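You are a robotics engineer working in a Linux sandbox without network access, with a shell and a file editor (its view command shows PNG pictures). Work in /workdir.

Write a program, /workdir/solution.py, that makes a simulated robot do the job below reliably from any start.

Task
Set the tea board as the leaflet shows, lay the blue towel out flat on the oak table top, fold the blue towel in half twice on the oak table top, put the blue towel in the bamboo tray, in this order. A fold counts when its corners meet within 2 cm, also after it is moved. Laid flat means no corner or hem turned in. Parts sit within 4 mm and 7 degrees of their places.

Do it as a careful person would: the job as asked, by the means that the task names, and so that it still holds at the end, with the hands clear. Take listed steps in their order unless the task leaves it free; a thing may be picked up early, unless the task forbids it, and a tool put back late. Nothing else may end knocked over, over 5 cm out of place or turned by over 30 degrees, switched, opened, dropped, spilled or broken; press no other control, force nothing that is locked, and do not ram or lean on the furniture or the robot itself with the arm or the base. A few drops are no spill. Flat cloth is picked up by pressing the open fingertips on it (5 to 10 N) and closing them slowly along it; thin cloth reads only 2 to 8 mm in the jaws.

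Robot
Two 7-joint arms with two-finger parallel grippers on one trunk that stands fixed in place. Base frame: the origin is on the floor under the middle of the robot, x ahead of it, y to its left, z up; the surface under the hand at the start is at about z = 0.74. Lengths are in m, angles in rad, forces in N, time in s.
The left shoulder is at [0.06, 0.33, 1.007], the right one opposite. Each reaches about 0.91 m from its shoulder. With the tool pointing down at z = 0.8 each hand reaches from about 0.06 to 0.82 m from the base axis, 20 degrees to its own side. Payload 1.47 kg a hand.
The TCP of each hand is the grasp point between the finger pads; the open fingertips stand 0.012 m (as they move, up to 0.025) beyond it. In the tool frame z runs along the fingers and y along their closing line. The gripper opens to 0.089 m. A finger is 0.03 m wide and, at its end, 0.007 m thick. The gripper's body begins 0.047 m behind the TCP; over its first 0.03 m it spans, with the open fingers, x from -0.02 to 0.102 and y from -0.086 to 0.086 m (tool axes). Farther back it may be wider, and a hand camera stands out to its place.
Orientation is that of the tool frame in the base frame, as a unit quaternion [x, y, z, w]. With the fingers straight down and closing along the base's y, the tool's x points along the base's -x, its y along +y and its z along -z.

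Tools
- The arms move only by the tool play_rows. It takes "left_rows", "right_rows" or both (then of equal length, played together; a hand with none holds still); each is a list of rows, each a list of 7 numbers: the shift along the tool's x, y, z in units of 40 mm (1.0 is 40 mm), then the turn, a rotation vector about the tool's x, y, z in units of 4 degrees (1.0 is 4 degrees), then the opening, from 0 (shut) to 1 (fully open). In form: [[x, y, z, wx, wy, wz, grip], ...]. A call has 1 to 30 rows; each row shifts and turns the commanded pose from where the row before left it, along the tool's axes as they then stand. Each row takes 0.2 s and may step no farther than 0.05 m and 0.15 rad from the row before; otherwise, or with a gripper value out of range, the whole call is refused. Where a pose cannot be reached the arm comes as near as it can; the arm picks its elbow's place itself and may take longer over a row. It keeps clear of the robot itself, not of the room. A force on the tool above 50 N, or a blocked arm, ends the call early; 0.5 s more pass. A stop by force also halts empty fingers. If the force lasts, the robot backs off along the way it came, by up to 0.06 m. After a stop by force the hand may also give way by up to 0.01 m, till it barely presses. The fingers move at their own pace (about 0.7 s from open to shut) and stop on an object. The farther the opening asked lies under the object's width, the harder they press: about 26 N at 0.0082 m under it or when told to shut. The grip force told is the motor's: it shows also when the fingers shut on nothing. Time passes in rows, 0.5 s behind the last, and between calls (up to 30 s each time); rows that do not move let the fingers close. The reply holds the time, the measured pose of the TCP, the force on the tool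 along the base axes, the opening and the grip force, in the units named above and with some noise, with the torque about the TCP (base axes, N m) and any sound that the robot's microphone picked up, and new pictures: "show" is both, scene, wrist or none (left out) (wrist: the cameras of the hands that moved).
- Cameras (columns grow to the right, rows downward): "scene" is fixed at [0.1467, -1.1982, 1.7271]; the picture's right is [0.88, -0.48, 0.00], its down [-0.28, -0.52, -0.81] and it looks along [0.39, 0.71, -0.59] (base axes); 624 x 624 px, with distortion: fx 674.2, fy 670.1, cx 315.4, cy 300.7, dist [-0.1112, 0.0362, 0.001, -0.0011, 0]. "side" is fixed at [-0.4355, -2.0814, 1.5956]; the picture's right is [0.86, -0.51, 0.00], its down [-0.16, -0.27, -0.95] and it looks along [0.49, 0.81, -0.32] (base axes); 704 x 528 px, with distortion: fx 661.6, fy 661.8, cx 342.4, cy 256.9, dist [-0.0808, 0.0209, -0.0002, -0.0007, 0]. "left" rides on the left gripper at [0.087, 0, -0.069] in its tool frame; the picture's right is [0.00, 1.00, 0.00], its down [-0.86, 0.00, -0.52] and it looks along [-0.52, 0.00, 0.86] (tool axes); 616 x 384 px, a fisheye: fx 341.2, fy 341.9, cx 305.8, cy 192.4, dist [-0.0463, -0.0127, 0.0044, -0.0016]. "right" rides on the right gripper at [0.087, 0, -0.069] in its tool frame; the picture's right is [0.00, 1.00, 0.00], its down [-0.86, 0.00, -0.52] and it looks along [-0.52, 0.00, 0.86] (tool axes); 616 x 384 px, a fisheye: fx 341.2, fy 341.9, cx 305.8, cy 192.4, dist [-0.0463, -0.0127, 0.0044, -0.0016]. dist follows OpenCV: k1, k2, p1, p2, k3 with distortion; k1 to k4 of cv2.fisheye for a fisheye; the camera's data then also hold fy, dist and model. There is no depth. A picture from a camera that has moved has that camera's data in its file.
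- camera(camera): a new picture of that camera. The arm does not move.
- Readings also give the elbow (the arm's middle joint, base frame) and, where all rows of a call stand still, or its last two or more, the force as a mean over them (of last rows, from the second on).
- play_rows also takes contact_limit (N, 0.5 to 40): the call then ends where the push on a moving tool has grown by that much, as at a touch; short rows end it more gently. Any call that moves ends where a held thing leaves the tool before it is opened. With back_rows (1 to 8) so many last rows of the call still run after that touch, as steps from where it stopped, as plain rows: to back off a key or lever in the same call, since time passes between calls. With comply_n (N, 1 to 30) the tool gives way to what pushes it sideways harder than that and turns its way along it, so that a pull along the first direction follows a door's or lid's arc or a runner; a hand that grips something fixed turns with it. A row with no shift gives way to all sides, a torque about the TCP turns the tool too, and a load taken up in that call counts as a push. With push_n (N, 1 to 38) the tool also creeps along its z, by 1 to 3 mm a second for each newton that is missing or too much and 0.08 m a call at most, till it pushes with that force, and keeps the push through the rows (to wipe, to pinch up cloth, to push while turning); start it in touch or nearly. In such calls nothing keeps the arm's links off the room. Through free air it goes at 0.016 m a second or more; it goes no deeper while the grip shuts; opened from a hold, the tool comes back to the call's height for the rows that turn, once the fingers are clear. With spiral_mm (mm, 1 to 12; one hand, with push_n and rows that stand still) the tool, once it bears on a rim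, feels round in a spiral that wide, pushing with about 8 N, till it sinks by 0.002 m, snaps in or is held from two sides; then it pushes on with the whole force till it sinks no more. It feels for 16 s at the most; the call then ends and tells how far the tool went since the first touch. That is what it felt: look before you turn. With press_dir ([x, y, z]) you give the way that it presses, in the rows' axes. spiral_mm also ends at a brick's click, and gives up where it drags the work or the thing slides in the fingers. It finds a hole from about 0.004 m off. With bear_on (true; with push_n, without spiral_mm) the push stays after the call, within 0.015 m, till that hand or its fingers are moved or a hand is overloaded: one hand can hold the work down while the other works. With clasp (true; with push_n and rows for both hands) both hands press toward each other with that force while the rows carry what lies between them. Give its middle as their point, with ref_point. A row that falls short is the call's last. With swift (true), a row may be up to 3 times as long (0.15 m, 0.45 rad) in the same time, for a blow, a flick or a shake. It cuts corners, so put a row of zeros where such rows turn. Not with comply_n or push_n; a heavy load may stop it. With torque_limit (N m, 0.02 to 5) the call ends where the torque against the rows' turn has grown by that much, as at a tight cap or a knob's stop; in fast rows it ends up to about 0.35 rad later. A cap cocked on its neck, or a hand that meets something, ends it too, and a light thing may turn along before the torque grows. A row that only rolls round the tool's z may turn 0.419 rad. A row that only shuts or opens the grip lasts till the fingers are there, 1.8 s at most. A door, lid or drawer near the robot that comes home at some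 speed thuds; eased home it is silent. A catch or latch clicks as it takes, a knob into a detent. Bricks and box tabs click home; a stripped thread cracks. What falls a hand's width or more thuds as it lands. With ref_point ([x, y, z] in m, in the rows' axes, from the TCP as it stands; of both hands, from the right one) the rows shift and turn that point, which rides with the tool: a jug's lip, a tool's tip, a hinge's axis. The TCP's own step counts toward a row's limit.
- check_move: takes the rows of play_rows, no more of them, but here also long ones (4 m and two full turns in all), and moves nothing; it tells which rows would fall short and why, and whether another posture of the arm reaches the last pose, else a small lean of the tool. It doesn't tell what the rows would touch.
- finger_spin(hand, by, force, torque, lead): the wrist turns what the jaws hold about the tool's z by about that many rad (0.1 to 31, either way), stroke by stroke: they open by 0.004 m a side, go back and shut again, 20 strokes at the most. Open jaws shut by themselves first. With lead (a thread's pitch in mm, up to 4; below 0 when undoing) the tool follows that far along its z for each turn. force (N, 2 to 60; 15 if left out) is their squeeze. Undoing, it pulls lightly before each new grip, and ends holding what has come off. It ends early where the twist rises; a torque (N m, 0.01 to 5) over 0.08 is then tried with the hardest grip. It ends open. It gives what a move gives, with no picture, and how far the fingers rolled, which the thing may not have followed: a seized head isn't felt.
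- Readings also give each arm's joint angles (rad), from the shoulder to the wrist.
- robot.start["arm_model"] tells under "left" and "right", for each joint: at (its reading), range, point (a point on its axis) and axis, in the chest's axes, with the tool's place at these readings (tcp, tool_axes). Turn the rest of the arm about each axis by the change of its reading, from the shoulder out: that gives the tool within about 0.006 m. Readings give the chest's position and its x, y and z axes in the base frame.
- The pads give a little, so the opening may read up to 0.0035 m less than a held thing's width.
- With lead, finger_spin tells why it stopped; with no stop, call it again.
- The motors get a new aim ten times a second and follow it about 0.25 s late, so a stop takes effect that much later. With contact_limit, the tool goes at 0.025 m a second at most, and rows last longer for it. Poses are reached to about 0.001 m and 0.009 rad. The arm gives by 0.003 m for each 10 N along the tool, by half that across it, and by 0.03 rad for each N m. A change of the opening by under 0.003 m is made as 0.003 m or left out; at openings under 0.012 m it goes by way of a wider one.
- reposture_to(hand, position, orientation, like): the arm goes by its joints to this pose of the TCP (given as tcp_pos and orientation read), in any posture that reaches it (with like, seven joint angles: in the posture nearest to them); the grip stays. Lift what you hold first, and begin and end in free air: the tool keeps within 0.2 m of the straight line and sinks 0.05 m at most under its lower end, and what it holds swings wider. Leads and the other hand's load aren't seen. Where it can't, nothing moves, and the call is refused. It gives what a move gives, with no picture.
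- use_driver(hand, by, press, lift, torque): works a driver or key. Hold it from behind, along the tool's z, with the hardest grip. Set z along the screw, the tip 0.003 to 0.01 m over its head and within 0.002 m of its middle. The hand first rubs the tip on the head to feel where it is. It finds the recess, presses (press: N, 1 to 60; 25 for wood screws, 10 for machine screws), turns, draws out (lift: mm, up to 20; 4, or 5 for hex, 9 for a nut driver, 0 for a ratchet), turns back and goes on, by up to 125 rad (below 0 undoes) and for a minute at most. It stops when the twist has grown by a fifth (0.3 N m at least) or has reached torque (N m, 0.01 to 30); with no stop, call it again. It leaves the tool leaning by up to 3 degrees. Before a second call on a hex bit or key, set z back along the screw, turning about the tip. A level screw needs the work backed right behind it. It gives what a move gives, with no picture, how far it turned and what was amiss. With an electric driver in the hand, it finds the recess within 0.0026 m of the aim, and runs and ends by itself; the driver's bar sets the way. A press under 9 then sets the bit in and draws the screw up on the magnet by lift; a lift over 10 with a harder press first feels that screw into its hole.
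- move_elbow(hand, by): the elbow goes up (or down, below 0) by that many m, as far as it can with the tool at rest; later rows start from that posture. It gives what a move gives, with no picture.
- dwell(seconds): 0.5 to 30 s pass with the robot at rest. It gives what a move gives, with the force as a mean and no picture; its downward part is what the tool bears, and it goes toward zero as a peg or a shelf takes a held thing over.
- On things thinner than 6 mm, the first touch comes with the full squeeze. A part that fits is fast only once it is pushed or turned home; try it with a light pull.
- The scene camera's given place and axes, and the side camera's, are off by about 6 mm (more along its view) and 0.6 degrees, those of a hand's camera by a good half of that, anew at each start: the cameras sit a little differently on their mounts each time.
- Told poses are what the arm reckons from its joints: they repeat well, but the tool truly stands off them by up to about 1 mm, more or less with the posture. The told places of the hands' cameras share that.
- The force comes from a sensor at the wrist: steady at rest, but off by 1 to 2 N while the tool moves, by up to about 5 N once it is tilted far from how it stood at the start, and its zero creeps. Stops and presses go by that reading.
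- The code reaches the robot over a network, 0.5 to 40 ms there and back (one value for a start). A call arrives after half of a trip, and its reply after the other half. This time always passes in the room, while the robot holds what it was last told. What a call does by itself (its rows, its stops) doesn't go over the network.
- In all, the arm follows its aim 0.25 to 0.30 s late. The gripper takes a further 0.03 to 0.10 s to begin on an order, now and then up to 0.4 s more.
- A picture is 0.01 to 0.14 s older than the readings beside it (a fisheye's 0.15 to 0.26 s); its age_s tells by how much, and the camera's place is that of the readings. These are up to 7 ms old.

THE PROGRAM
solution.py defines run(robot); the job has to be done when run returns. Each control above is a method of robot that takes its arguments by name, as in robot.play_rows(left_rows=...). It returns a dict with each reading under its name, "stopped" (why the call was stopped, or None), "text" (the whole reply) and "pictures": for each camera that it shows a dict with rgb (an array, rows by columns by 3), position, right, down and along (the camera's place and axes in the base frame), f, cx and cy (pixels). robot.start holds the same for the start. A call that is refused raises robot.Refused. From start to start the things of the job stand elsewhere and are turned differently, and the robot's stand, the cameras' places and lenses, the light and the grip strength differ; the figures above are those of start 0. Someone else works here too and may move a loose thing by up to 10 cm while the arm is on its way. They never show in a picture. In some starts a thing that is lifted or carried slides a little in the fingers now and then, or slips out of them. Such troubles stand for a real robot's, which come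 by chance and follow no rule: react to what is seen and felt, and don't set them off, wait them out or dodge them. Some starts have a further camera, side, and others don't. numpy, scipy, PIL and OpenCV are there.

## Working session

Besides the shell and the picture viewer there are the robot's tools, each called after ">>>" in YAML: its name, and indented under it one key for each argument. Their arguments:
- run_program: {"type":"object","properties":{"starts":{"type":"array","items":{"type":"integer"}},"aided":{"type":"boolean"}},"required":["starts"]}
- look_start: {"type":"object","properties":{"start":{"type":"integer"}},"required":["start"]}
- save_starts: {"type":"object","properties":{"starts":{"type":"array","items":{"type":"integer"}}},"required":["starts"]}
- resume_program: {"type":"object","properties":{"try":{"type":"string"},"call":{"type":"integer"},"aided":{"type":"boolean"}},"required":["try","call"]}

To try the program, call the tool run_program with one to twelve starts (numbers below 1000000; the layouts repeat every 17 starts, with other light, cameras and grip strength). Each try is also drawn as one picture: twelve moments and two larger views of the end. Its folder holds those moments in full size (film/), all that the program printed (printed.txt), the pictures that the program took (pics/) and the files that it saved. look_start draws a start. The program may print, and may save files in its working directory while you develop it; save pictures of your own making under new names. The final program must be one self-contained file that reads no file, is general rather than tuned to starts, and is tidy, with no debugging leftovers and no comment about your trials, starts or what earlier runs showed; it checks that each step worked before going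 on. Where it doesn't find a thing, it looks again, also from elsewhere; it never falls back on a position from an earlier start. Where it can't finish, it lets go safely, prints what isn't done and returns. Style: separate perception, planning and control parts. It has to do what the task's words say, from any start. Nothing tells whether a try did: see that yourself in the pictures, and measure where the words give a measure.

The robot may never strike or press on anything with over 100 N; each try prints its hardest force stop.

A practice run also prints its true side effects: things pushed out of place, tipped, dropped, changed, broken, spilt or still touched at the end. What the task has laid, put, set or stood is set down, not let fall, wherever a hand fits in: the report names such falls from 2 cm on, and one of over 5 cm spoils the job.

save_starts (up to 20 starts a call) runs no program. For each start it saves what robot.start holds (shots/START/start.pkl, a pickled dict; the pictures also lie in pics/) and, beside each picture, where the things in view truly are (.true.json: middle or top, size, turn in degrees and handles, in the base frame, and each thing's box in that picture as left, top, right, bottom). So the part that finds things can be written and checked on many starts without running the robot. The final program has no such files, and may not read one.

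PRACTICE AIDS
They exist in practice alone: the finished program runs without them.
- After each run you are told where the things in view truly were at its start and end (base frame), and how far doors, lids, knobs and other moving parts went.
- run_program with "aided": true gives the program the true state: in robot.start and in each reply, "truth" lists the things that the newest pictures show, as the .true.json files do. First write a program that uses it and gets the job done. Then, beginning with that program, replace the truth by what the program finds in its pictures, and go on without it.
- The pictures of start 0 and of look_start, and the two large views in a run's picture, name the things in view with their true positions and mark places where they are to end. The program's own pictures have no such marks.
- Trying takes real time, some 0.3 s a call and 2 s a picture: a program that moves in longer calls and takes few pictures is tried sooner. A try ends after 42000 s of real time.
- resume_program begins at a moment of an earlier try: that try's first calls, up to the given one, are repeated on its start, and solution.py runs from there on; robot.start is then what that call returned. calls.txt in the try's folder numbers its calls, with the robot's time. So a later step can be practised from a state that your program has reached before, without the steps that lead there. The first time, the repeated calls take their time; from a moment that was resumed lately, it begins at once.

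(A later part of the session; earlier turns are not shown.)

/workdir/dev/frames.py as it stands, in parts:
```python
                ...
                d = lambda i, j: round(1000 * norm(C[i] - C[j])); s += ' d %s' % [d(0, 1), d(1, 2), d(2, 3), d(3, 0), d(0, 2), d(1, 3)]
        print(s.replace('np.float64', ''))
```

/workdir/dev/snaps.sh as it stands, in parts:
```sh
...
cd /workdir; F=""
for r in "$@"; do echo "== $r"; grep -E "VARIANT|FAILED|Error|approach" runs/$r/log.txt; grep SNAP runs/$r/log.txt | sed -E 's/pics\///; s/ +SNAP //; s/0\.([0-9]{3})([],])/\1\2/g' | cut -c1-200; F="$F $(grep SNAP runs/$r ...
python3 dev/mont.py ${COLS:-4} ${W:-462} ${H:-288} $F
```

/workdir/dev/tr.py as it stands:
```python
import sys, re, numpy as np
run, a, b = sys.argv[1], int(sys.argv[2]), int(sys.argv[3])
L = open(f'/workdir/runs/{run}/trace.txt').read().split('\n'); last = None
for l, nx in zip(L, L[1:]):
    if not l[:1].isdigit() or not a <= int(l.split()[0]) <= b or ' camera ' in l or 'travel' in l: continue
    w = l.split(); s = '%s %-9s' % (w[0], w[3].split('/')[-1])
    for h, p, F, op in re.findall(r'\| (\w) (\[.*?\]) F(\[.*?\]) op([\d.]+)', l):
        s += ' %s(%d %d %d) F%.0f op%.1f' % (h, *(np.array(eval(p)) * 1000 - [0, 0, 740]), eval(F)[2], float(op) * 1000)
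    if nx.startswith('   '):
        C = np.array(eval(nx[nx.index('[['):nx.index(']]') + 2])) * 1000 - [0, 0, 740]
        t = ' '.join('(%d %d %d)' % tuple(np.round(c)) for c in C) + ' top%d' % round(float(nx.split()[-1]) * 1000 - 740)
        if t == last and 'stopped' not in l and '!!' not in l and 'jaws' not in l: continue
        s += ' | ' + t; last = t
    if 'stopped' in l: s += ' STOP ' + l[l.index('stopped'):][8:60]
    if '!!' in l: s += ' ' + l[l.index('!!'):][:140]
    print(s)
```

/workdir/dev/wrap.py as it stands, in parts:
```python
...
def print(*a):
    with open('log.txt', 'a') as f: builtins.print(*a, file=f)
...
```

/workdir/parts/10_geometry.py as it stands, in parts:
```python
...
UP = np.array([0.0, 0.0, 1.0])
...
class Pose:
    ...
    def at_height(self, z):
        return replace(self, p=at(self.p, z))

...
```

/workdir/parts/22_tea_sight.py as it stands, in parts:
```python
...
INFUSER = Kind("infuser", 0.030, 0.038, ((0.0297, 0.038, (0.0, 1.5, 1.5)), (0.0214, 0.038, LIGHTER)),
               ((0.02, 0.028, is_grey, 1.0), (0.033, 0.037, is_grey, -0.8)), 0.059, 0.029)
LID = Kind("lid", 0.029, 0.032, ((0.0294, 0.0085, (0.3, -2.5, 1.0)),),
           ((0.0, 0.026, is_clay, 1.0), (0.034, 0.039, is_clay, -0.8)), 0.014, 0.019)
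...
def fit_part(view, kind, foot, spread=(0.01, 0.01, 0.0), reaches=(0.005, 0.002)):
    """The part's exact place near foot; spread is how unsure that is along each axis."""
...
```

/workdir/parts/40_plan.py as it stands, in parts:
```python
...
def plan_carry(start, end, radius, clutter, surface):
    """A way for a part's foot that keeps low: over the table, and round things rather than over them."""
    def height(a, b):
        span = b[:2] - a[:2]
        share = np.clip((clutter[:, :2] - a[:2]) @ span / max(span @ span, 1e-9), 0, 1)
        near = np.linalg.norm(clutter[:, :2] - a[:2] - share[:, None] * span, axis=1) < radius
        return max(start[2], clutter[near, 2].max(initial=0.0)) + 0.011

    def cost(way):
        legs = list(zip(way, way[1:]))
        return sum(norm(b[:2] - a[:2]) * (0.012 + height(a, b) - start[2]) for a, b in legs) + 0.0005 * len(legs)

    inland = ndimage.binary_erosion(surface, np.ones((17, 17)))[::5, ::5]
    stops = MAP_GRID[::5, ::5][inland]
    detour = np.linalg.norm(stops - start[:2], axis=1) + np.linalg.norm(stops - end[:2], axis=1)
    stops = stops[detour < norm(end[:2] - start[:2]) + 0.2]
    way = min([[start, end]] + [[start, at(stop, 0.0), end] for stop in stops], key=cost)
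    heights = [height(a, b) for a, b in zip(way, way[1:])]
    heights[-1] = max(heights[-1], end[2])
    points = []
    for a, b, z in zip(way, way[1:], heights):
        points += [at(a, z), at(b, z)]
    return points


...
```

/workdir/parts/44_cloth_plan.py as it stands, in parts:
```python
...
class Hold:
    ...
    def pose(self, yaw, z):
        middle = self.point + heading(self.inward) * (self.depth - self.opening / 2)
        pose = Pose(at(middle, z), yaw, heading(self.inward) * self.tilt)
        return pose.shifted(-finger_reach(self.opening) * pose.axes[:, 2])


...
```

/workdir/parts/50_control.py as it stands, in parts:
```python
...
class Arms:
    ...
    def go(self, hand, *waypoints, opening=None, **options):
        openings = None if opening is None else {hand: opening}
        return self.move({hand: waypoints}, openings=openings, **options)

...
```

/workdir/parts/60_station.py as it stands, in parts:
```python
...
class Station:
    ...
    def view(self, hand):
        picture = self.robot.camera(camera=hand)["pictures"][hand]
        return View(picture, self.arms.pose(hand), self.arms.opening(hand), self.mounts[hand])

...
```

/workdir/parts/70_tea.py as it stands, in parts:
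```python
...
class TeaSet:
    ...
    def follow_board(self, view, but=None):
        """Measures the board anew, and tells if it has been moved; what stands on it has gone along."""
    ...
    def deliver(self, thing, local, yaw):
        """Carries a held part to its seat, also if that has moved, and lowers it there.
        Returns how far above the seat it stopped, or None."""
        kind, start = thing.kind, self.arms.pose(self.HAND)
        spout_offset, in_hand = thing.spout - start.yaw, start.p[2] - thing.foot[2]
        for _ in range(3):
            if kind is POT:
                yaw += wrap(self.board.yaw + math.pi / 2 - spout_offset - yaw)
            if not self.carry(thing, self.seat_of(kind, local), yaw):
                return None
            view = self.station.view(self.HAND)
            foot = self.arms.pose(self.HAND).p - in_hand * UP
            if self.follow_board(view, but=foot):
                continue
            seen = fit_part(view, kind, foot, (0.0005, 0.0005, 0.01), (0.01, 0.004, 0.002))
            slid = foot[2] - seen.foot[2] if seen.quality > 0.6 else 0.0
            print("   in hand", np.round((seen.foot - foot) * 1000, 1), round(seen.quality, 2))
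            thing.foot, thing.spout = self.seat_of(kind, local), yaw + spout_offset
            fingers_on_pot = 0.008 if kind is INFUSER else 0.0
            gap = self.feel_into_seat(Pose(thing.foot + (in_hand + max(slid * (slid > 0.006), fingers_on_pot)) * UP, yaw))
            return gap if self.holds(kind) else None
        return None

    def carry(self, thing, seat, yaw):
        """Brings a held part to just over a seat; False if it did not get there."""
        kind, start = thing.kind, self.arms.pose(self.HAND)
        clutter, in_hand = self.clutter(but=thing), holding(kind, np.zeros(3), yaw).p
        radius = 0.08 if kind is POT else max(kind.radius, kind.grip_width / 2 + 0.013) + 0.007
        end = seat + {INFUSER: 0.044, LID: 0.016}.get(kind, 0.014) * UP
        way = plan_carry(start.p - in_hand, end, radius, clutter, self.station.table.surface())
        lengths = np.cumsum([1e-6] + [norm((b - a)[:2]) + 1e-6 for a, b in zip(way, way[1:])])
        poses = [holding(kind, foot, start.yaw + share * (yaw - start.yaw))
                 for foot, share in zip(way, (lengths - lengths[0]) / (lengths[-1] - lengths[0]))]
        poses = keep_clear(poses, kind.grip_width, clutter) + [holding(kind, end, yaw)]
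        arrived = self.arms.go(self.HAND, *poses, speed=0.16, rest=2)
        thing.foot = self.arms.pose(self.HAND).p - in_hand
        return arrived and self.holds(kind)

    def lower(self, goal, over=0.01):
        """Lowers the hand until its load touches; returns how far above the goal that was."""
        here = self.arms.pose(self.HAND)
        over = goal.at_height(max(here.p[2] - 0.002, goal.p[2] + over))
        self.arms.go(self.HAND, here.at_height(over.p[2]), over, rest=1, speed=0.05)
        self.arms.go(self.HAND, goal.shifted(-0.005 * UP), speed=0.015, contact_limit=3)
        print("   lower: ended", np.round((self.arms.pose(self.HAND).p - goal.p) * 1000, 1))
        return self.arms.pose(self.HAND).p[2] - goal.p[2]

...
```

View /tmp/a.png

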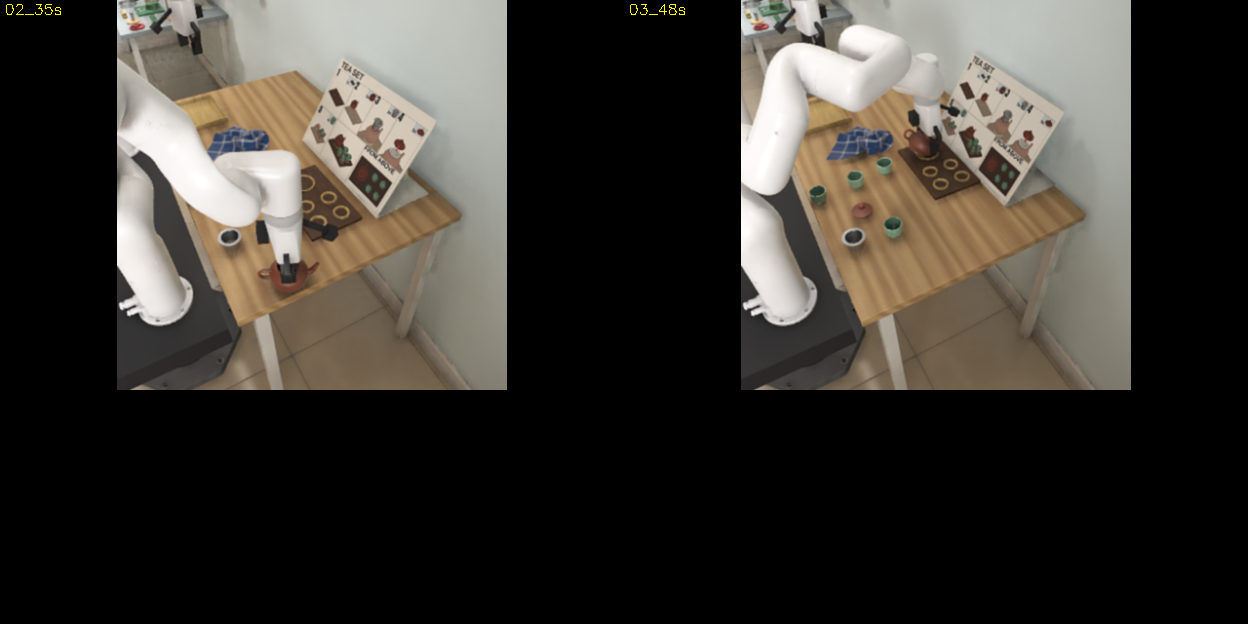

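```bash
cd /workdir; python3 - <<'E'
p='parts/70_tea.py'; s=open(p).read()
s=s.replace('''            view = self.station.view(self.HAND)
            foot = self.arms.pose(self.HAND).p - in_hand * UP
            if self.follow_board(view, but=foot):
                continue
            seen = fit_part(view, kind, foot, (0.0005, 0.0005, 0.01), (0.01, 0.004, 0.002))
            slid = foot[2] - seen.foot[2] if seen.quality > 0.6 else 0.0
            print("   in hand", np.round((seen.foot - foot) * 1000, 1), round(seen.quality, 2))
''','''            if self.follow_board(self.station.view(self.HAND), but=thing.foot):
                continue
''')
s=s.replace("(in_hand + max(slid * (slid > 0.006), fingers_on_pot)) * UP","(in_hand + fingers_on_pot) * UP")
s=s.replace("end = seat + {INFUSER: 0.044, LID: 0.016}.get(kind, 0.014) * UP","end = seat + (0.052 if kind is INFUSER else 0.024) * UP")
s=s.replace('''    def lower(self, goal, over=0.01):
        """Lowers the hand until its load touches; returns how far above the goal that was."""
        here = self.arms.pose(self.HAND)
        over = goal.at_height(max(here.p[2] - 0.002, goal.p[2] + over))
        self.arms.go(self.HAND, here.at_height(over.p[2]), over, rest=1, speed=0.05)
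''','''    def lower(self, goal, over=0.0):
        """Lowers the hand until its load touches; returns how far above the goal that was."""
        here = self.arms.pose(self.HAND)
        over = goal.at_height(max(here.p[2], goal.p[2] + over))
        self.arms.go(self.HAND, here.at_height(over.p[2]), over, rest=1, speed=0.05)
''')
open(p,'w').write(s)
p='parts/40_plan.py'; s=open(p).read()
s=s.replace('''    """A way for a part's foot that keeps low: over the table, and round things rather than over them."""''','''    """A way for a part's foot that keeps low, over the table and round things rather than over them,
    but leaves room for the part to slide a little in the fingers."""''')
s=s.replace("initial=0.0)) + 0.011","initial=0.0)) + 0.022").replace("(0.012 + height(a, b) - start[2])","(0.001 + height(a, b) - start[2])")
open(p,'w').write(s)
E
for s in 228 304; do echo == $s; grep -vE "^   (board|in hand|lower|seated)|still_there True|pinch True|lay_down True" runs/021_start$s/log.txt | sed -E 's/\[\[.*\]\]//; s/ +d01.*//; s/np.float64//g' | cut -c1-190 | head -75; done
```

```text
== 228
RESULT pot 1.6 z0.752 t0 yaw0 | ser 2.4 z0.780 t0 | lid 2.4 z0.811 t0 | cup 1.0 z0.752 t0 | cup 0.8 z0.752 t0 | cup 1.8 z0.752 t0 | cup 0.2 z0.752 t0 real 658.2329726219177
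LOOK call 110 t 158 real 676 area 0.22 whole 1 open 0 flat 0  | open 0.24 top 0.798
VARIANT [0.06, 0.07, 0.045] 0.035 spine2
    still_there False 
  TAKE False turn -0.17 merit 0.001 {'right': ([0.494, 0.053], 83, -0.12, 0.0485), 'left': ([0.465, 0.226], -66, 3.55, 0.0481)}
LOOK call 115 t 174 real 726 area 0.22 whole 1 open 0 flat 0  | open 0.24 top 0.798
  TAKE True turn 2.25 merit 0.003 {'left': ([0.465, 0.228], -67, 0.4, 0.0076)}
    hang True lay [0.44  0.075] way 225 merit -0.021 open 0.17 top 1.132
LOOK call 129 t 213 real 1094 area 0.61 whole 1 open 0 flat 0  | open 0.61 top 0.780
  TAKE True turn 0.29 merit 0.020 {'right': ([0.306, -0.03], -10, -4.89, 0.0097), 'left': ([0.341, 0.143], -12, 4.51, 0.0025)}
    hang True lay [0.45  0.095] way 185 merit -0.133 open 0.11 top 1.093
LOOK call 145 t 247 real 1412 area 0.87 whole 1 open 0 flat 0 sides [269 263 299 284] gaps [33  7  3 20] rag 27 | open 0.85 top 0.765
  TAKE True turn 0.01 merit 0.029 {'right': ([0.292, -0.013], -1, -4.73, 0.0101), 'left': ([0.278, 0.173], 4, 4.77, 0.0065)}
    hang True lay [0.45  0.095] way 185 merit -0.133 open 0.13 top 1.091
LOOK call 160 t 285 real 1795 area 0.76 whole 1 open 0 flat 0 sides [272 291 180 302] gaps [32  9  1  1] rag 20 | open 0.74 top 0.767
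  TAKE True turn 1.53 merit 0.029 {'right': ([0.319, -0.033], 100, -2.96, 0.0029), 'left': ([0.567, 0.001], -265, 3.22, 0.0068)}
    hang True lay [0.5 0.1] way 5 merit -0.077 open 0.10 top 1.049
LOOK call 175 t 322 real 2224 area 0.96 whole 1 open 1 flat 0 sides [294 282 295 282] gaps [5 6 0 2] rag 5 | open 0.95 top 0.756
    smooth None {'left': ([0.593, 0.238], -175)} open 0.96 top 0.756
LOOK call 182 t 337 real 2307 area 0.98 whole 1 open 1 flat 0 sides [294 276 295 298] gaps [6 7 2 7] rag 7 | open 0.96 top 0.756
    smooth None {'right': ([0.608, -0.024], -176)} open 0.97 top 0.755
LOOK call 189 t 353 real 2406 area 0.98 whole 1 open 1 flat 0 sides [294 280 293 295] gaps [6 7 2 4] rag 13 | open 0.97 top 0.755
    smooth None {'left': ([0.387, 0.205], -41)} open 0.98 top 0.754
LOOK call 196 t 370 real 2509 area 0.99 whole 1 open 1 flat 0 sides [296 280 294 297] gaps [5 6 2 6] rag 12 | open 0.98 top 0.754
    smooth None {'right': ([0.398, -0.018], 49)} open 0.97 top 0.751
LOOK call 203 t 388 real 2623 area 0.98 whole 1 open 1 flat 0 sides [288 291 289 295] gaps [5 3 8 3] rag 10 | open 0.97 top 0.751
    smooth None {'right': ([0.609, -0.009], 139)} open 0.97 top 0.756
LOOK call 210 t 410 real 2755 area 0.98 whole 1 open 0 flat 0 sides [277 291 294 296] gaps [5 3 8 2] rag 19 | open 0.97 top 0.756
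  TAKE True turn -0.09 merit 0.029 {'right': ([0.366, -0.059], 11, -1.38, 0.0068), 'left': ([0.342, 0.197], 6, 4.82, 0.0025)}
    hang True lay [0.42 0.1 ] way 180 merit -0.068 open 0.13 top 1.048
LOOK call 225 t 442 real 3117 area 0.99 whole 1 open 1 flat 0 sides [298 291 295 287] gaps [5 9 7 3] rag 7 | open 0.98 top 0.756
    smooth None {'right': ([0.31, -0.028], 1)} open 1.00 top 0.754
LOOK call 232 t 456 real 3223 area 1.00 whole 1 open 1 flat 0 sides [297 293 286 299] gaps [5 8 3 4] rag 5 | open 1.00 top 0.754
    smooth None {'left': ([0.313, 0.239], -1)} open 1.00 top 0.748
LOOK call 239 t 472 real 3333 area 1.01 whole 1 open 1 flat 0 sides [293 293 296 299] gaps [1 8 2 5] rag 5 | open 1.00 top 0.748
  TAKE True turn 0.01 merit 0.020 {'right': ([0.266, -0.027], 3, -1.51, 0.0065), 'left': ([0.268, 0.234], 0, 4.71, 0.0025)}
    hang False lay [0.42 0.1 ] way 180 merit -0.068 open 0.90 top 0.839
LOOK call 254 t 503 real 3618 area 0.66 whole 1 open 0 flat 0  | open 0.66 top 0.761
  TAKE True turn 0.12 merit 0.030 {'right': ([0.531, -0.018], 170, -1.75, 0.0072), 'left': ([0.539, 0.238], -181, 4.7, 0.0061)}
    hang True lay [0.5 0.1] way 5 merit -0.076 open 0.12 top 1.047
LOOK call 269 t 536 real 3965 area 0.97 whole 1 open 1 flat 0 sides [295 283 295 286] gaps [5 5 0 1] rag 4 | open 0.96 top 0.756
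    smooth None {'left': ([0.591, 0.242], -174)} open 0.97 top 0.755
LOOK call 276 t 552 real 4042 area 0.98 whole 1 open 1 flat 0 sides [295 280 296 291] gaps [5 5 2 4] rag 5 | open 0.97 top 0.755
    smooth None {'right': ([0.61, -0.02], -174)} open 1.00 top 0.750
LOOK call 283 t 568 real 4151 area 1.00 whole 1 open 1 flat 0 sides [295 295 295 292] gaps [5 5 9 5] rag 6 | open 1.00 top 0.750
    smooth None {'right': ([0.626, 0.001], 141)} open 1.00 top 0.754
LOOK call 290 t 590 real 4273 area 1.00 whole 1 open 1 flat 0 sides [293 294 295 294] gaps [6 4 7 4] rag 8 | open 1.00 top 0.754
FOLD1 False call 290 misfit 147.0 open 1.00 top 0.754
VARIANT [0.06, 0.06, 0.045] 0.045 E1
  TAKE True turn 1.49 merit 0.029 {'left': ([0.383, 0.202], -87, 3.2, 0.0025)}
    hang True lay [0.44  0.075] way 225 merit -0.021 open 0.17 top 1.134
LOOK call 302 t 618 real 4543 area 0.57 whole 1 open 0 flat 0  | open 0.56 top 0.775
  TAKE True turn 0.85 merit 0.024 {'right': ([0.422, -0.021], 121, -2.6, 0.0068), 'left': ([0.596, 0.163], -199, 4.39, 0.0068)}
    hang True lay [0.5 0.1] way 5 merit -0.099 open 0.19 top 1.096
LOOK call 317 t 653 real 4947 area 0.66 whole 1 open 0 flat 0  | open 0.62 top 0.802
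  TAKE True turn 0.88 merit 0.029 {'right': ([0.453, 0.092], -48, -2.42, 0.0055), 'left': ([0.638, 0.243], -45, 3.92, 0.0101)}
    hang True lay [0.42 0.1 ] way 180 merit -0.068 open 0.10 top 1.044
LOOK call 333 t 693 real 5354 area 0.98 whole 1 open 1 flat 1 sides [290 288 291 296] gaps [6 3 4 4] rag 4 | open 0.98 top 0.752
    smooth None {'left': ([0.316, 0.233], -2)} open 0.98 top 0.752

FAILED Unfinished('time')
real 5423.849247455597
== 304
RESULT pot 0.6 z0.752 t0 yaw0 | ser 2.4 z0.780 t0 | lid 2.4 z0.811 t0 | cup 0.6 z0.752 t0 | cup 1.2 z0.752 t0 | cup 0.8 z0.752 t0 | cup 0.8 z0.752 t0 real 693.2736632823944
LOOK call 109 t 169 real 718 area 0.26 whole 1 open 0 flat 0  | open 0.27 top 0.800
VARIANT [0.06, 0.07, 0.045] 0.045 spine2
  TAKE True turn -0.15 merit 0.007 {'right': ([0.538, 0.016], 124, -2.54, 0.004), 'left': ([0.509, 0.208], -42, 0.83, 0.0072)}
    hang True lay [0.48 0.04] way 180 merit -0.157 open 0.22 top 1.104
LOOK call 124 t 210 real 1213 area 0.81 whole 1 open 0 flat 0 sides [176 305 321 297] gaps [ 6  5 11 39] rag 24 | open 0.80 top 0.783
  TAKE True turn 0.58 merit 0.028 {'right': ([0.45, -0.157], 146, -5.31, 0.0023), 'left': ([0.591, 0.058], -214, 0.99, 0.0023)}
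    hang True lay [0.55  0.045] way 0 merit -0.024 open 0.11 top 1.051
LOOK call 140 t 244 real 1502 area 0.98 whole 1 open 1 flat 0 sides [284 294 297 294] gaps [ 8  3  5 17] rag 12 | open 0.96 top 0.760
    smooth None {'left': ([0.669, 0.172], -180)} open 0.96 top 0.761
LOOK call 148 t 262 real 1607 area 0.98 whole 1 open 1 flat 0 sides [283 295 296 292] gaps [ 7  4  5 15] rag 11 | open 0.96 top 0.761
    smooth None {'right': ([0.659, -0.092], 179)} open 0.97 top 0.761
LOOK call 155 t 277 real 1696 area 0.99 whole 1 open 1 flat 0 sides [287 295 295 294] gaps [ 8  3  4 15] rag 11 | open 0.97 top 0.761
    smooth None {'right': ([0.443, -0.072], 45)} open 0.98 top 0.752
LOOK call 162 t 298 real 1833 area 1.00 whole 1 open 1 flat 0 sides [290 292 294 297] gaps [ 5  2  3 18] rag 13 | open 0.98 top 0.752
    smooth None {'left': ([0.431, 0.142], -46)} open 0.97 top 0.750
LOOK call 170 t 314 real 1940 area 1.00 whole 1 open 1 flat 0 sides [287 294 295 298] gaps [ 4  2  3 18] rag 13 | open 0.97 top 0.750
    smooth None {'left': ([0.41, 0.164], -45)} open 1.00 top 0.751
LOOK call 178 t 332 real 2060 area 1.00 whole 1 open 1 flat 0 sides [287 294 297 298] gaps [ 4  2  3 18] rag 12 | open 1.00 top 0.751
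  TAKE True turn 0.02 merit 0.028 {'right': ([0.645, -0.057], 180, -4.71, 0.0023), 'left': ([0.649, 0.2], -177, 1.62, 0.0023)}
    hang True lay [0.56  0.045] way 0 merit -0.026 open 0.11 top 1.046
LOOK call 193 t 365 real 2350 area 0.98 whole 1 open 1 flat 0 sides [295 286 297 286] gaps [17  4  4  1] rag 12 | open 0.97 top 0.756
    smooth None {'left': ([0.666, 0.179], -179)} open 0.99 top 0.756
LOOK call 201 t 381 real 2436 area 0.99 whole 1 open 1 flat 0 sides [289 297 290 295] gaps [ 3  4  3 17] rag 12 | open 0.99 top 0.756
    smooth None {'right': ([0.673, -0.087], 180)} open 1.00 top 0.751
LOOK call 208 t 397 real 2540 area 1.00 whole 1 open 1 flat 0 sides [295 292 296 293] gaps [17  4  4  3] rag 12 | open 1.00 top 0.751
    smooth None {'left': ([0.452, 0.158], -44)} open 1.00 top 0.752
LOOK call 216 t 415 real 2654 area 1.00 whole 1 open 1 flat 0 sides [297 289 296 295] gaps [16  4  3  4] rag 11 | open 1.00 top 0.752
    smooth None {'left': ([0.432, 0.177], -44)} open 0.99 top 0.750
LOOK call 224 t 433 real 2766 area 1.00 whole 1 open 1 flat 0 sides [297 288 296 297] gaps [17  3  3  5] rag 11 | open 0.99 top 0.750
    smooth None {'left': ([0.413, 0.195], -44)} open 1.00 top 0.749
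LOOK call 232 t 450 real 2863 area 1.00 whole 1 open 1 flat 0 sides [298 290 295 296] gaps [18  4  4  4] rag 13 | open 1.00 top 0.749
  TAKE True turn -0.02 merit 0.028 {'right': ([0.663, -0.028], 180, -4.71, 0.0023), 'left': ([0.658, 0.23], -175, 1.66, 0.0023)}
    hang True lay [0.56  0.045] way 0 merit -0.026 open 0.10 top 1.045
LOOK call 247 t 482 real 3174 area 0.99 whole 1 open 1 flat 0 sides [293 286 296 292] gaps [17  2  4  6] rag 12 | open 0.97 top 0.756
    smooth None {'left': ([0.672, 0.173], -180)} open 0.98 top 0.753
LOOK call 255 t 498 real 3266 area 0.99 whole 1 open 1 flat 0 sides [295 291 297 292] gaps [18  3  6  5] rag 13 | open 0.98 top 0.753
    smooth None {'right': ([0.673, -0.089], 180)} open 0.99 top 0.750
LOOK call 262 t 514 real 3351 area 1.00 whole 1 open 1 flat 0 sides [296 293 295 292] gaps [18  3  5  4] rag 12 | open 0.99 top 0.750
    smooth None {'left': ([0.449, 0.157], -44)} open 1.00 top 0.750
LOOK call 270 t 531 real 3448 area 1.01 whole 1 open 1 flat 0 sides [298 291 295 297] gaps [18  4  4  6] rag 12 | open 1.00 top 0.750
    smooth None {'left': ([0.431, 0.175], -44)} open 0.99 top 0.750
LOOK call 278 t 551 real 3564 area 1.01 whole 1 open 1 flat 0 sides [298 290 296 296] gaps [18  3  4  5] rag 12 | open 0.99 top 0.750
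    smooth None {'left': ([0.409, 0.194], -43)} open 1.00 top 0.750
LOOK call 286 t 569 real 3659 area 1.01 whole 1 open 1 flat 0 sides [298 290 296 298] gaps [17  4  3  6] rag 12 | open 1.00 top 0.750
  TAKE True turn -0.02 merit 0.028 {'right': ([0.653, -0.025], 180, -4.71, 0.0023), 'left': ([0.649, 0.234], -173, 1.69, 0.0023)}
    hang True lay [0.56  0.045] way 0 merit -0.026 open 0.10 top 1.046
LOOK call 301 t 601 real 3924 area 0.98 whole 1 open 1 flat 0 sides [293 289 296 290] gaps [17  3  6  4] rag 12 | open 0.99 top 0.754
    smooth None {'left': ([0.668, 0.179], -179)} open 1.00 top 0.754
LOOK call 309 t 618 real 3985 area 1.00 whole 1 open 1 flat 0 sides [286 297 299 296] gaps [ 5  4  4 18] rag 12 | open 1.00 top 0.754
    smooth None {'right': ([0.675, -0.086], -180)} open 1.00 top 0.751
LOOK call 316 t 633 real 4088 area 1.01 whole 1 open 1 flat 0 sides [296 293 296 296] gaps [18  3  4  2] rag 12 | open 1.00 top 0.751
    smooth None {'left': ([0.454, 0.161], -45)} open 0.98 top 0.750
LOOK call 324 t 652 real 4194 area 1.01 whole 1 open 1 flat 0 sides [298 291 294 296] gaps [16  4  4  2] rag 11 | open 0.98 top 0.750
    smooth None {'left': ([0.435, 0.178], -44)} open 0.98 top 0.749
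LOOK call 332 t 670 real 4318 area 1.01 whole 1 open 1 flat 0 sides [298 290 297 298] gaps [18  3  3  3] rag 12 | open 0.98 top 0.749
    smooth None {'left': ([0.418, 0.197], -44)} open 1.00 top 0.749
LOOK call 340 t 688 real 4415 area 1.01 whole 1 open 1 flat 0 sides [298 291 295 296] gaps [18  4  4  3] rag 12 | open 1.00 top 0.749
  TAKE True turn -0.01 merit 0.028 {'right': ([0.66, -0.027], 177, -4.77, 0.0023), 'left': ([0.659, 0.232], -177, 1.63, 0.0023)}
    hang True lay [0.56  0.045] way 0 merit -0.026 open 0.10 top 1.045
LOOK call 355 t 721 real 4672 area 0.99 whole 1 open 1 flat 0 sides [294 289 297 291] gaps [18  2  6  4] rag 12 | open 0.97 top 0.755
    smooth None {'left': ([0.668, 0.177], -179)} open 0.99 top 0.752
LOOK call 363 t 738 real 4779 area 0.99 whole 1 open 1 flat 0 sides [296 292 295 291] gaps [18  3  6  7] rag 12 | open 0.99 top 0.752
    smooth None {'right': ([0.677, -0.084], -179)} open 0.99 top 0.751
LOOK call 370 t 754 real 4876 area 1.00 whole 1 open 1 flat 0 sides [296 295 295 292] gaps [18  3  5  6] rag 13 | open 0.99 top 0.751
    smooth None {'left': ([0.447, 0.155], -43)} open 0.99 top 0.750
LOOK call 378 t 772 real 4976 area 1.01 whole 1 open 1 flat 0 sides [298 291 296 297] gaps [18  3  4  8] rag 12 | open 0.99 top 0.750
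    smooth None {'left': ([0.431, 0.173], -43)} open 0.99 top 0.750
LOOK call 386 t 790 real 5123 area 1.01 whole 1 open 1 flat 0 sides [298 291 296 296] gaps [18  4  4  7] rag 12 | open 0.99 top 0.750
    smooth None {'left': ([0.411, 0.188], -42)} open 1.00 top 0.750
LOOK call 394 t 808 real 5226 area 1.01 whole 1 open 1 flat 0 sides [298 290 296 297] gaps [18  3  3  7] rag 12 | open 1.00 top 0.750
  TAKE True turn -0.04 merit 0.028 {'right': ([0.661, -0.029], 178, -4.74, 0.0023), 'left': ([0.652, 0.228], -170, 1.75, 0.0023)}
    hang True lay [0.56  0.045] way 0 merit -0.026 open 0.10 top 1.046

FAILED Unfinished('time')
```

```bash
cd /workdir; python3 dev/tr.py 021_start304 178 193 | cut -c1-200; python3 dev/tr.py 021_start304 232 247 | cut -c1-200;  python3 dev/tr.py 021_start228 286 296 | cut -c1-200; grep -n "camera" runs/021_start304/trace.txt | awk -F'[: ]' '$2>=138 && $2<=250 {print $2,$4,$5}' | head -40
```

```text
180 approach  l(637 199 92) F-0 op48.1 r(633 -56 91) F0 op47.5 | (646 216 1) (643 -76 1) (347 -74 1) (376 190 1) top11
185 pinch     l(638 199 24) F8 op48.1 r(634 -56 23) F7 op48.1 | (647 216 1) (643 -76 1) (347 -74 1) (376 190 1) top11
186 jaws      l(638 199 26) F7 op2.3 r(634 -55 25) F7 op2.3 | (637 215 1) (634 -75 2) (369 -75 1) (395 189 1) top15
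187 carry     l(338 170 316) F0 op2.3 r(336 -80 316) F0 op2.3 | (337 187 292) (337 -100 292) (347 -102 23) (368 163 42) top306
188 carry     l(337 176 317) F-0 op2.3 r(337 -85 316) F0 op2.3 | (337 192 292) (337 -105 292) (327 -102 24) (341 162 39) top306 STOP in row 5 (right hand): the force on the tool changed
189 carry     l(680 175 40) F-0 op2.3 r(679 -84 38) F0 op2.3 | (680 192 15) (680 -104 14) (412 -100 1) (438 162 1) top29
190 jaws      l(680 176 40) F-0 op29.5 r(678 -84 37) F0 op29.5 | (700 192 1) (698 -102 3) (412 -100 1) (438 162 1) top16
191 let_go    l(714 176 110) F0 op29.5 r(710 -85 108) F0 op29.5 | (700 192 1) (699 -101 3) (412 -100 1) (438 162 1) top16
234 approach  l(647 228 93) F-0 op47.5 r(651 -27 93) F0 op48.4 | (655 247 1) (660 -48 1) (365 -53 1) (386 214 1) top9
239 pinch     l(647 229 24) F8 op48.1 r(652 -27 23) F7 op48.8 | (656 247 1) (660 -47 1) (365 -53 1) (386 214 1) top9
240 jaws      l(648 228 26) F7 op2.3 r(653 -26 25) F8 op2.3 | (647 247 1) (653 -46 2) (386 -51 1) (406 215 1) top16
241 carry     l(336 172 315) F0 op2.3 r(335 -80 313) F0 op2.3 | (336 190 290) (335 -100 289) (346 -99 21) (368 167 41) top305
242 carry     l(336 176 315) F-0 op2.3 r(334 -84 314) F0 op2.3 | (336 194 290) (335 -104 290) (340 -99 21) (352 165 40) top305 STOP in row 4 (right hand): the force on the tool changed
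243 carry     l(679 172 39) F-0 op2.3 r(678 -85 37) F0 op2.3 | (679 190 13) (678 -106 14) (411 -102 1) (437 162 1) top29
244 jaws      l(680 172 39) F-0 op29.5 r(678 -86 38) F0 op29.5 | (701 190 1) (698 -106 4) (411 -102 1) (437 162 1) top16
245 let_go    l(713 172 108) F-0 op29.5 r(710 -87 108) F0 op29.5 | (701 190 1) (698 -106 3) (411 -102 1) (437 162 1) top16
286 touch_down r(625 0 29) F0 op0.0 | (374 -66 1) (347 231 1) (631 260 1) (648 -24 1) top10
287 jaws      r(626 1 17) F3 op80.4 | (382 -71 1) (355 227 1) (642 252 1) (660 -32 0) top14
288 smooth    r(625 1 75) F0 op80.0 | (382 -71 1) (355 227 1) (642 252 1) (658 -32 1) top14
294 touch_down l(383 202 27) F0 op35.5 | (382 -71 1) (353 227 1) (642 252 1) (658 -32 1) top14
295 pinch     l(384 202 26) F8 op35.9 | (382 -70 1) (353 226 1) (642 252 1) (658 -32 1) top14
296 jaws      l(385 201 26) F9 op2.5 | (369 -54 1) (356 214 1) (645 255 1) (648 -30 1) top15
140 pics/168_right.png look/view_of/view
148 pics/177_right.png look/view_of/view
155 pics/185_right.png look/view_of/view
162 pics/193_right.png look/view_of/view
170 pics/202_right.png look/view_of/view
178 pics/211_right.png look/view_of/view
181 pics/214_right.png still_there/<genexpr>/view
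182 pics/215_left.png still_there/<genexpr>/view
193 pics/227_right.png look/view_of/view
201 pics/236_right.png look/view_of/view
208 pics/244_right.png look/view_of/view
216 pics/253_right.png look/view_of/view
224 pics/261_right.png look/view_of/view
232 pics/270_right.png look/view_of/view
235 pics/273_right.png still_there/<genexpr>/view
236 pics/274_left.png still_there/<genexpr>/view
247 pics/286_right.png look/view_of/view
```

```bash
cd /workdir; cat dev/lib.py dev/plancheck.py dev/frames.py; cat parts/20_view.py parts/24_table_sight.py
```

```text
import glob, json, pickle, sys
for f in sorted(glob.glob('/workdir/parts/*.py')): exec(compile(open(f).read(), f, 'exec'))
def pic_of(path):
    d = json.load(open(path + '.json')); d['rgb'] = cv2.imread(path + '.png')[..., ::-1].copy(); return d
def truth_of(s):
    out = {}
    for f in glob.glob(f'/workdir/shots/{s}/pics/*.true.json'):
        for t in json.load(open(f))['things']:
            l = out.setdefault(t['name'], [])
            if not any(o.get('centre') == t.get('centre') for o in l): l.append(t)
    return out
sys.path.insert(0, '/workdir/dev')
from mont import mont
NAMES = {'clay teapot': POT, 'tea infuser': INFUSER, 'teapot lid': LID, 'tea cup': CUP}
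def load(path, mount=None):
    if path.endswith('.png'): path = path[:-4]
    m = json.load(open(path + '.meta'))
    pic = pic_of(path)
    if m.get('tcp'): pose = Pose.from_axes(m['tcp'], Rotation.from_quat(m['quat']).as_matrix(), 0)
    else:
        R = Rotation.from_matrix(np.array([pic[k] for k in ('right', 'down', 'along')]).T @ CAMERA_AXES).as_matrix()
        pose = Pose.from_axes(np.array(pic['position']) - R @ CAMERA_IN_TOOL, R, 0)
    v = View(pic, pose, m['opening'], np.array(m['mount'] if mount is None else mount)); v.meta = m; v.path = path
    return v
def metas(run):
    for f in sorted(glob.glob(f'/workdir/runs/{run}/pics/*.meta')):
        yield f[:-5], json.load(open(f))
def crop(v, point, radius, marks=(), size=300, text=''):
    px = v.project(point); r = radius / norm(v.place - point) * 345; k = size / 2 / r
    x0, y0 = px[0] - r, px[1] - r
    im = cv2.warpAffine(v.rgb[..., ::-1].astype(np.uint8), np.array([[k, 0, -x0 * k], [0, k, -y0 * k]]), (size, size), flags=cv2.INTER_CUBIC)
    for pts, c in marks:
        for p in v.project(np.atleast_2d(pts)): cv2.circle(im, (int((p[0] - x0) * k + .5), int((p[1] - y0) * k + .5)), 1, c, -1)
    cv2.putText(im, text, (3, 13), 0, 0.42, (0, 255, 255), 1)
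    return im
def true_things(m, name):
    return [t for t in m['truth'] if t['name'] == name]
def true_foot(t): return np.array(t['centre'][:2] + [t['foot_top_z'][0]])
exec(open('/workdir/dev/states.py').read().split("if __name__")[0])
import time
def world(s):
    T = truth_of(s % 17); cx, cy, _ = T['oak table top'][0]['top']; b = T['tea board'][0]
    board = Board(at(b['centre'][:2], 0.74), math.radians(b['yaw']))
    things = [Thing(POT, board.point(POT_SEAT), 1, board.yaw + math.pi / 2), Thing(LID, board.point(POT_SEAT, .071))] + [Thing(CUP, board.point(c)) for c in CUP_SEATS]
    surface = (abs(MAP_GRID[..., 0] - cx) < .32) & (abs(MAP_GRID[..., 1] - cy) < .505) & ~((MAP_GRID[..., 0] > cx + .12) & (MAP_GRID[..., 1] < cy + .0))
    tm = TableMap(); tm.top = surface; tm.seen[:] = True
    tray = Tray(np.array([cx - .185, cy + .35]), 0.0)
    clutter = np.vstack([body_points(t) for t in things] + [board_points(board), tm.backdrop(.74)])
    return Surroundings(surface, board, tray, clutter, .74), tray, board
if __name__ == '__main__':
    ims = []
    for s in map(int, sys.argv[2:]):
        around, tray, board = world(s)
        for f, m in looks(f'{sys.argv[1]}_start{s}')[:6]:
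            im, px, v = ortho(f, m, .25, .0016)
            t = [t for t in m['truth'] if 'towel' in t['name']][0]
            t0 = time.time(); c = Cloth(v, .74, t['centre']); t1 = time.time()
            plan = plan_two_hand_spread(c, around, {'left': 3.14, 'right': -3.14}, .036); t2 = time.time()
            one = plan_one_hand_spread(c, around, {'left': 3.14, 'right': -3.14}, .036); t3 = time.time()
            for k in c.corners: cv2.putText(im, '%.1f' % k.chance, (px(k.point)[0] - 22, px(k.point)[1] - 3), 0, .35, (255, 255, 255), 1)
            for pl, col in ((plan, (0, 255, 0)), (one, (255, 0, 255))):
                if not pl: continue
                for h, hold in pl[0].holds.items():
                    cv2.line(im, px(hold.point - .012 * heading(hold.inward)), px(hold.point + hold.depth * heading(hold.inward)), col, 2 if pl is plan else 1)
                    if pl is plan: cv2.putText(im, h[0], px(hold.point - .025 * heading(hold.inward)), 0, .45, col, 1)
                if pl is plan: cv2.arrowedLine(im, px(pl[1].track()[0]), px(pl[1].track()[-1]), col, 1, tipLength=.05)
            print(s, m['call'], 'flat' if c.is_flat() else '', t['lies_open'], '%.2f %.2f %.2f' % (t1 - t0, t2 - t1, t3 - t2), plan and 'turn %.2f merit %.3f lay %s %.0f %.3f' % (plan[0].turn, plan[0].merit, plan[1].middle, math.degrees(plan[1].way), plan[1].merit), one and list(one[0].holds))
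            ims.append(im)
    mont(ims, '/tmp/a.png', 6, 312, 312)
exec(open('/workdir/dev/lib.py').read())
lo, hi = float(sys.argv[1]), float(sys.argv[2])
for run in sorted(sum((glob.glob('/workdir/runs/%s_start*' % r) for r in sys.argv[3:]), [])):
    for f, m in metas(run.split('/')[-1]):
        t = m['truth'] and true_things(m, 'blue towel')
        if not t or 'view_of' not in m['who'] or not lo <= t[0]['lies_open'] <= hi: continue
        c = Cloth(load(f), .74, t[0]['centre']); C = np.array(t[0]['own_corners']); F = c.frame
        if not c.found or not c.whole: continue
        s = '%s %d open %.2f top %d area %.2f' % (run.split('/')[-1].replace('_start', '/'), m['call'], t[0]['lies_open'], t[0]['top_z'] * 1000 - 740, c.area / SIDE ** 2)
        if F:
            k = [int(np.argmin(np.linalg.norm(C[:, :2] - p, axis=1))) for p in F.corners]
            s += ' sides %s gaps %s rag %.1f' % (np.round(F.sides * 1000).astype(int), np.round(F.gaps * 1000).astype(int), F.ragged * 1000)
            if lo > 0.8:
                s += ' true %s z %s' % ([round(1000 * norm(C[i, :2] - p)) for i, p in zip(k, F.corners)], [round(1000 * C[i, 2] - 740) for i in k])
                e = []
                for edge in (0, 1):
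                    for sh in (0.1, 0.9):
                        a, b = F.between(edge, sh); h = c.halfway(a, b)
                        sign = 1 if {k[edge], k[edge + 1]} & {0} else -1      # + toward the plain hem
                        e.append(round(1000 * sign * (h - (a + b) / 2) @ unit(b - a), 1))
                s += ' half %s' % e
            else:
                d = lambda i, j: round(1000 * norm(C[i] - C[j])); s += ' d %s' % [d(0, 1), d(1, 2), d(2, 3), d(3, 0), d(0, 2), d(1, 3)]
        print(s.replace('np.float64', ''))

# ---------------------------------------------------------------- perception: pictures

class View:
    """One picture of a hand camera, with its lens model and colours relative to the oak."""

    def __init__(self, picture, pose, opening, mount):
        self.told_axes, self.told_place = CAMERA_AXES @ pose.axes.T, pose.p + pose.axes @ CAMERA_IN_TOOL
        self.focal = np.array([picture["f"], picture.get("fy", picture["f"])])
        self.middle = np.array([picture["cx"], picture["cy"]])
        self.lens = np.array(picture["dist"], float)
        self.remount(mount)
        self.rgb = np.asarray(picture["rgb"], np.float32)
        self.clear = self._clear_of_fingers(opening)
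        logs = np.log(cv2.GaussianBlur(self.rgb, (0, 0), 0.6) + 6)
        tones = np.dstack([logs[..., 1], logs[..., 0] - logs[..., 1], logs[..., 1] - logs[..., 2]])
        self.tones = (tones - self._oak_tone(tones)).astype(np.float32)

    def remount(self, mount):
        """Corrects the told place by a shift and a turn along the camera's own axes."""
        self.place = self.told_place + mount[:3] @ self.told_axes
        self.axes = Rotation.from_rotvec(mount[3:]).as_matrix() @ self.told_axes

    def project(self, points):
        return self._through_lens((np.asarray(points, float) - self.place) @ self.axes.T)

    def sample(self, points, image=None):
        """The tones (lightness, red over green, green over blue) at points, and which are in view."""
        pixels = self.project(points).astype(np.float32)
        shape = pixels.shape[:-1]
        grid = pixels.reshape(-1, shape[-1] if shape else 1, 2)
        image = self.tones if image is None else image
        values = cv2.remap(image, grid, None, cv2.INTER_LINEAR, borderMode=cv2.BORDER_REPLICATE)
        seen = cv2.remap(self.clear, grid, None, cv2.INTER_NEAREST)
        return values.reshape(shape + image.shape[2:]), seen.reshape(shape) > 0

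    def slide_to(self, points, z):
        """Moves points along their lines of sight to the height z."""
        rays = np.asarray(points, float) - self.place
        return self.place + rays * ((z - self.place[2]) / rays[..., 2])[..., None]

    def _through_lens(self, q):
        r = np.maximum(np.hypot(q[..., 0], q[..., 1]), 1e-9)
        angle = np.minimum(np.arctan2(r, q[..., 2]), 1.4)
        bent = angle * np.polyval([*self.lens[3::-1], 1.0], angle * angle)
        return q[..., :2] * (bent / r)[..., None] * self.focal + self.middle

    def _clear_of_fingers(self, opening):
        height, width = self.rgb.shape[:2]
        clear = np.zeros((height, width), np.uint8)
        clear[2:-2, 2:-2] = 1
        rows, columns = np.mgrid[:height, :width]
        clear[np.hypot(columns - self.middle[0], rows - self.middle[1]) > 335] = 0
        tip = finger_reach(opening)
        for side in (-1, 1):
            for thick, low, high in ((0.009, tip + 0.002, tip - 0.03), (0.013, tip - 0.012, tip - 0.04),
                                     (0.03, tip - 0.032, tip - 0.07)):
                corners = np.array(list(itertools.product(
                    (-0.017, 0.018), side * (opening / 2 + np.array([-0.002, thick])), (low, high))))
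                pixels = self._through_lens((corners - CAMERA_IN_TOOL) @ CAMERA_AXES.T)
                cv2.fillConvexPoly(clear, cv2.convexHull(np.round(pixels).astype(np.int32)), 0)
        return clear

    def _oak_tone(self, tones):
        """The commonest strongly yellow-brown tone of the picture."""
        usable = tones[self.clear > 0][::7]
        warm = usable[(usable[:, 1] + usable[:, 2] > 0.3) & (usable[:, 2] > 0.5 * usable[:, 1])
                      & (usable[:, 1] > 0)]
        warm = warm if len(warm) > 100 else usable
        warm = warm[warm[:, 0] >= np.percentile(warm[:, 0], 30)]
        return np.median(warm[warm[:, 2] >= np.percentile(warm[:, 2], 30)], axis=0)


# ---------------------------------------------------------------- perception: the table

MAP_LOW, MAP_HIGH, MAP_STEP = (0.1, -0.8), (1.05, 0.8), 0.005
MAP_GRID = plane_grid(MAP_LOW, MAP_HIGH, MAP_STEP)


def map_cells(points):
    cells = np.round((np.asarray(points)[..., :2] - MAP_LOW) / MAP_STEP).astype(int)
    return tuple(np.moveaxis(np.clip(cells, 0, np.array(MAP_GRID.shape[:2]) - 1), -1, 0))


def biggest_patch(mask):
    labels, count = ndimage.label(mask)
    return labels == 1 + np.argmax(np.bincount(labels.ravel())[1:]) if count else mask


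class TableMap:
    """Where bare table top has been seen, and where something else."""

    def __init__(self):
        self.top = np.zeros(MAP_GRID.shape[:2], bool)
        self.seen = np.zeros_like(self.top)
        self.oak, self.other = np.zeros(self.top.shape), np.zeros(self.top.shape)

    def add(self, view, z):
        tones, seen = view.sample(at(MAP_GRID, z))
        seen &= np.linalg.norm(MAP_GRID - view.place[:2], axis=-1) < 1.3 * (view.place[2] - z)
        oak = biggest_patch(ndimage.binary_opening((is_oak(tones) > 0.5) & seen, np.ones((3, 3))))
        self.top |= oak
        self.seen |= seen
        self.oak += oak
        self.other += seen & ~oak & (is_blue(tones) < 0.5)

    def add_under(self, points):
        """Counts in the table under something that stands on it."""
        covered = np.zeros_like(self.top)
        covered[map_cells(points)] = True
        self.top |= ndimage.binary_dilation(covered, np.ones((5, 5)))

    def inland(self):
        """How far each place lies inside the table's near edge and its two ends. The floor can
        look like oak in one picture, but it does not end along a straight line in all of them."""
        share = (self.oak + 1e-3) / (self.oak + self.other + 2e-3)
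        drops = -np.dstack([ndimage.gaussian_filter(share, 1.5, order=order) for order in ((1, 0), (0, 1))])
        known = ndimage.binary_erosion(self.seen, np.ones((7, 7)))
        places = MAP_GRID - MAP_GRID[self.oak > self.other].mean(0)

        def edge(out, among):
            offsets = np.round(places[among] @ out / MAP_STEP).astype(int).clip(0)
            steps = np.bincount(offsets, drops[among] @ out * (offsets > 0), 1)
            return steps.max(), out, np.argmax(steps) * MAP_STEP - places @ out

        _, out, inside = max((edge(heading(angle), known) for angle in np.radians(np.arange(160, 200.1, 0.5))),
                             key=lambda found: found[0])
        ends = [edge(side * left_of(out), known & (abs(inside - 0.1) < 0.1)) for side in (-1, 1)]
        return np.min([inside] + [distance for strength, _, distance in ends if strength > 3], axis=0)

    def surface(self):
        """The table top with the gaps closed that things on it leave."""
        padded = np.pad(biggest_patch(self.top), 12)
        closed = ndimage.binary_closing(padded, np.ones((21, 21)))
        return ndimage.binary_fill_holes(closed)[12:-12, 12:-12]

    def backdrop(self, z):
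        """Points of what leans at the far side of the table: the leaflet, or the wall."""
        surface, points = self.surface(), []
        rises = np.arange(0.0, 0.28, 0.015)
        for j in range(0, surface.shape[1], 2):
            on = np.flatnonzero(surface[:, j])
            if len(on) < 30:
                continue
            ends = np.flatnonzero(~surface[:, j] & self.seen[:, j] & (np.arange(len(surface)) > on[29]))
            if len(ends):
                points.append(at(MAP_GRID[ends[0], j] + rises[:, None] * [0.48, 0.0], z + rises))
        return np.vstack(points) if points else np.zeros((0, 3))


def towel_points(views, z):
    """Points over the towel, as high as a crumpled one may stand."""
    blue, bare = np.zeros(MAP_GRID.shape[:2], bool), np.zeros(MAP_GRID.shape[:2], bool)
    for view in views:
        tones, seen = view.sample(at(MAP_GRID, z + 0.01))
        blue |= seen & (is_blue(tones) > 0.5)
        bare |= seen & (is_oak(tones) > 0.5)
    cloth = ndimage.binary_closing(blue & ~bare, np.ones((3, 3)))
    cloth = biggest_patch(ndimage.binary_opening(cloth, np.ones((3, 3))))
    heights = np.minimum(0.06, 0.01 + 2.0 * MAP_STEP * ndimage.distance_transform_edt(cloth))
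    return at(MAP_GRID[cloth], z + heights[cloth])
```

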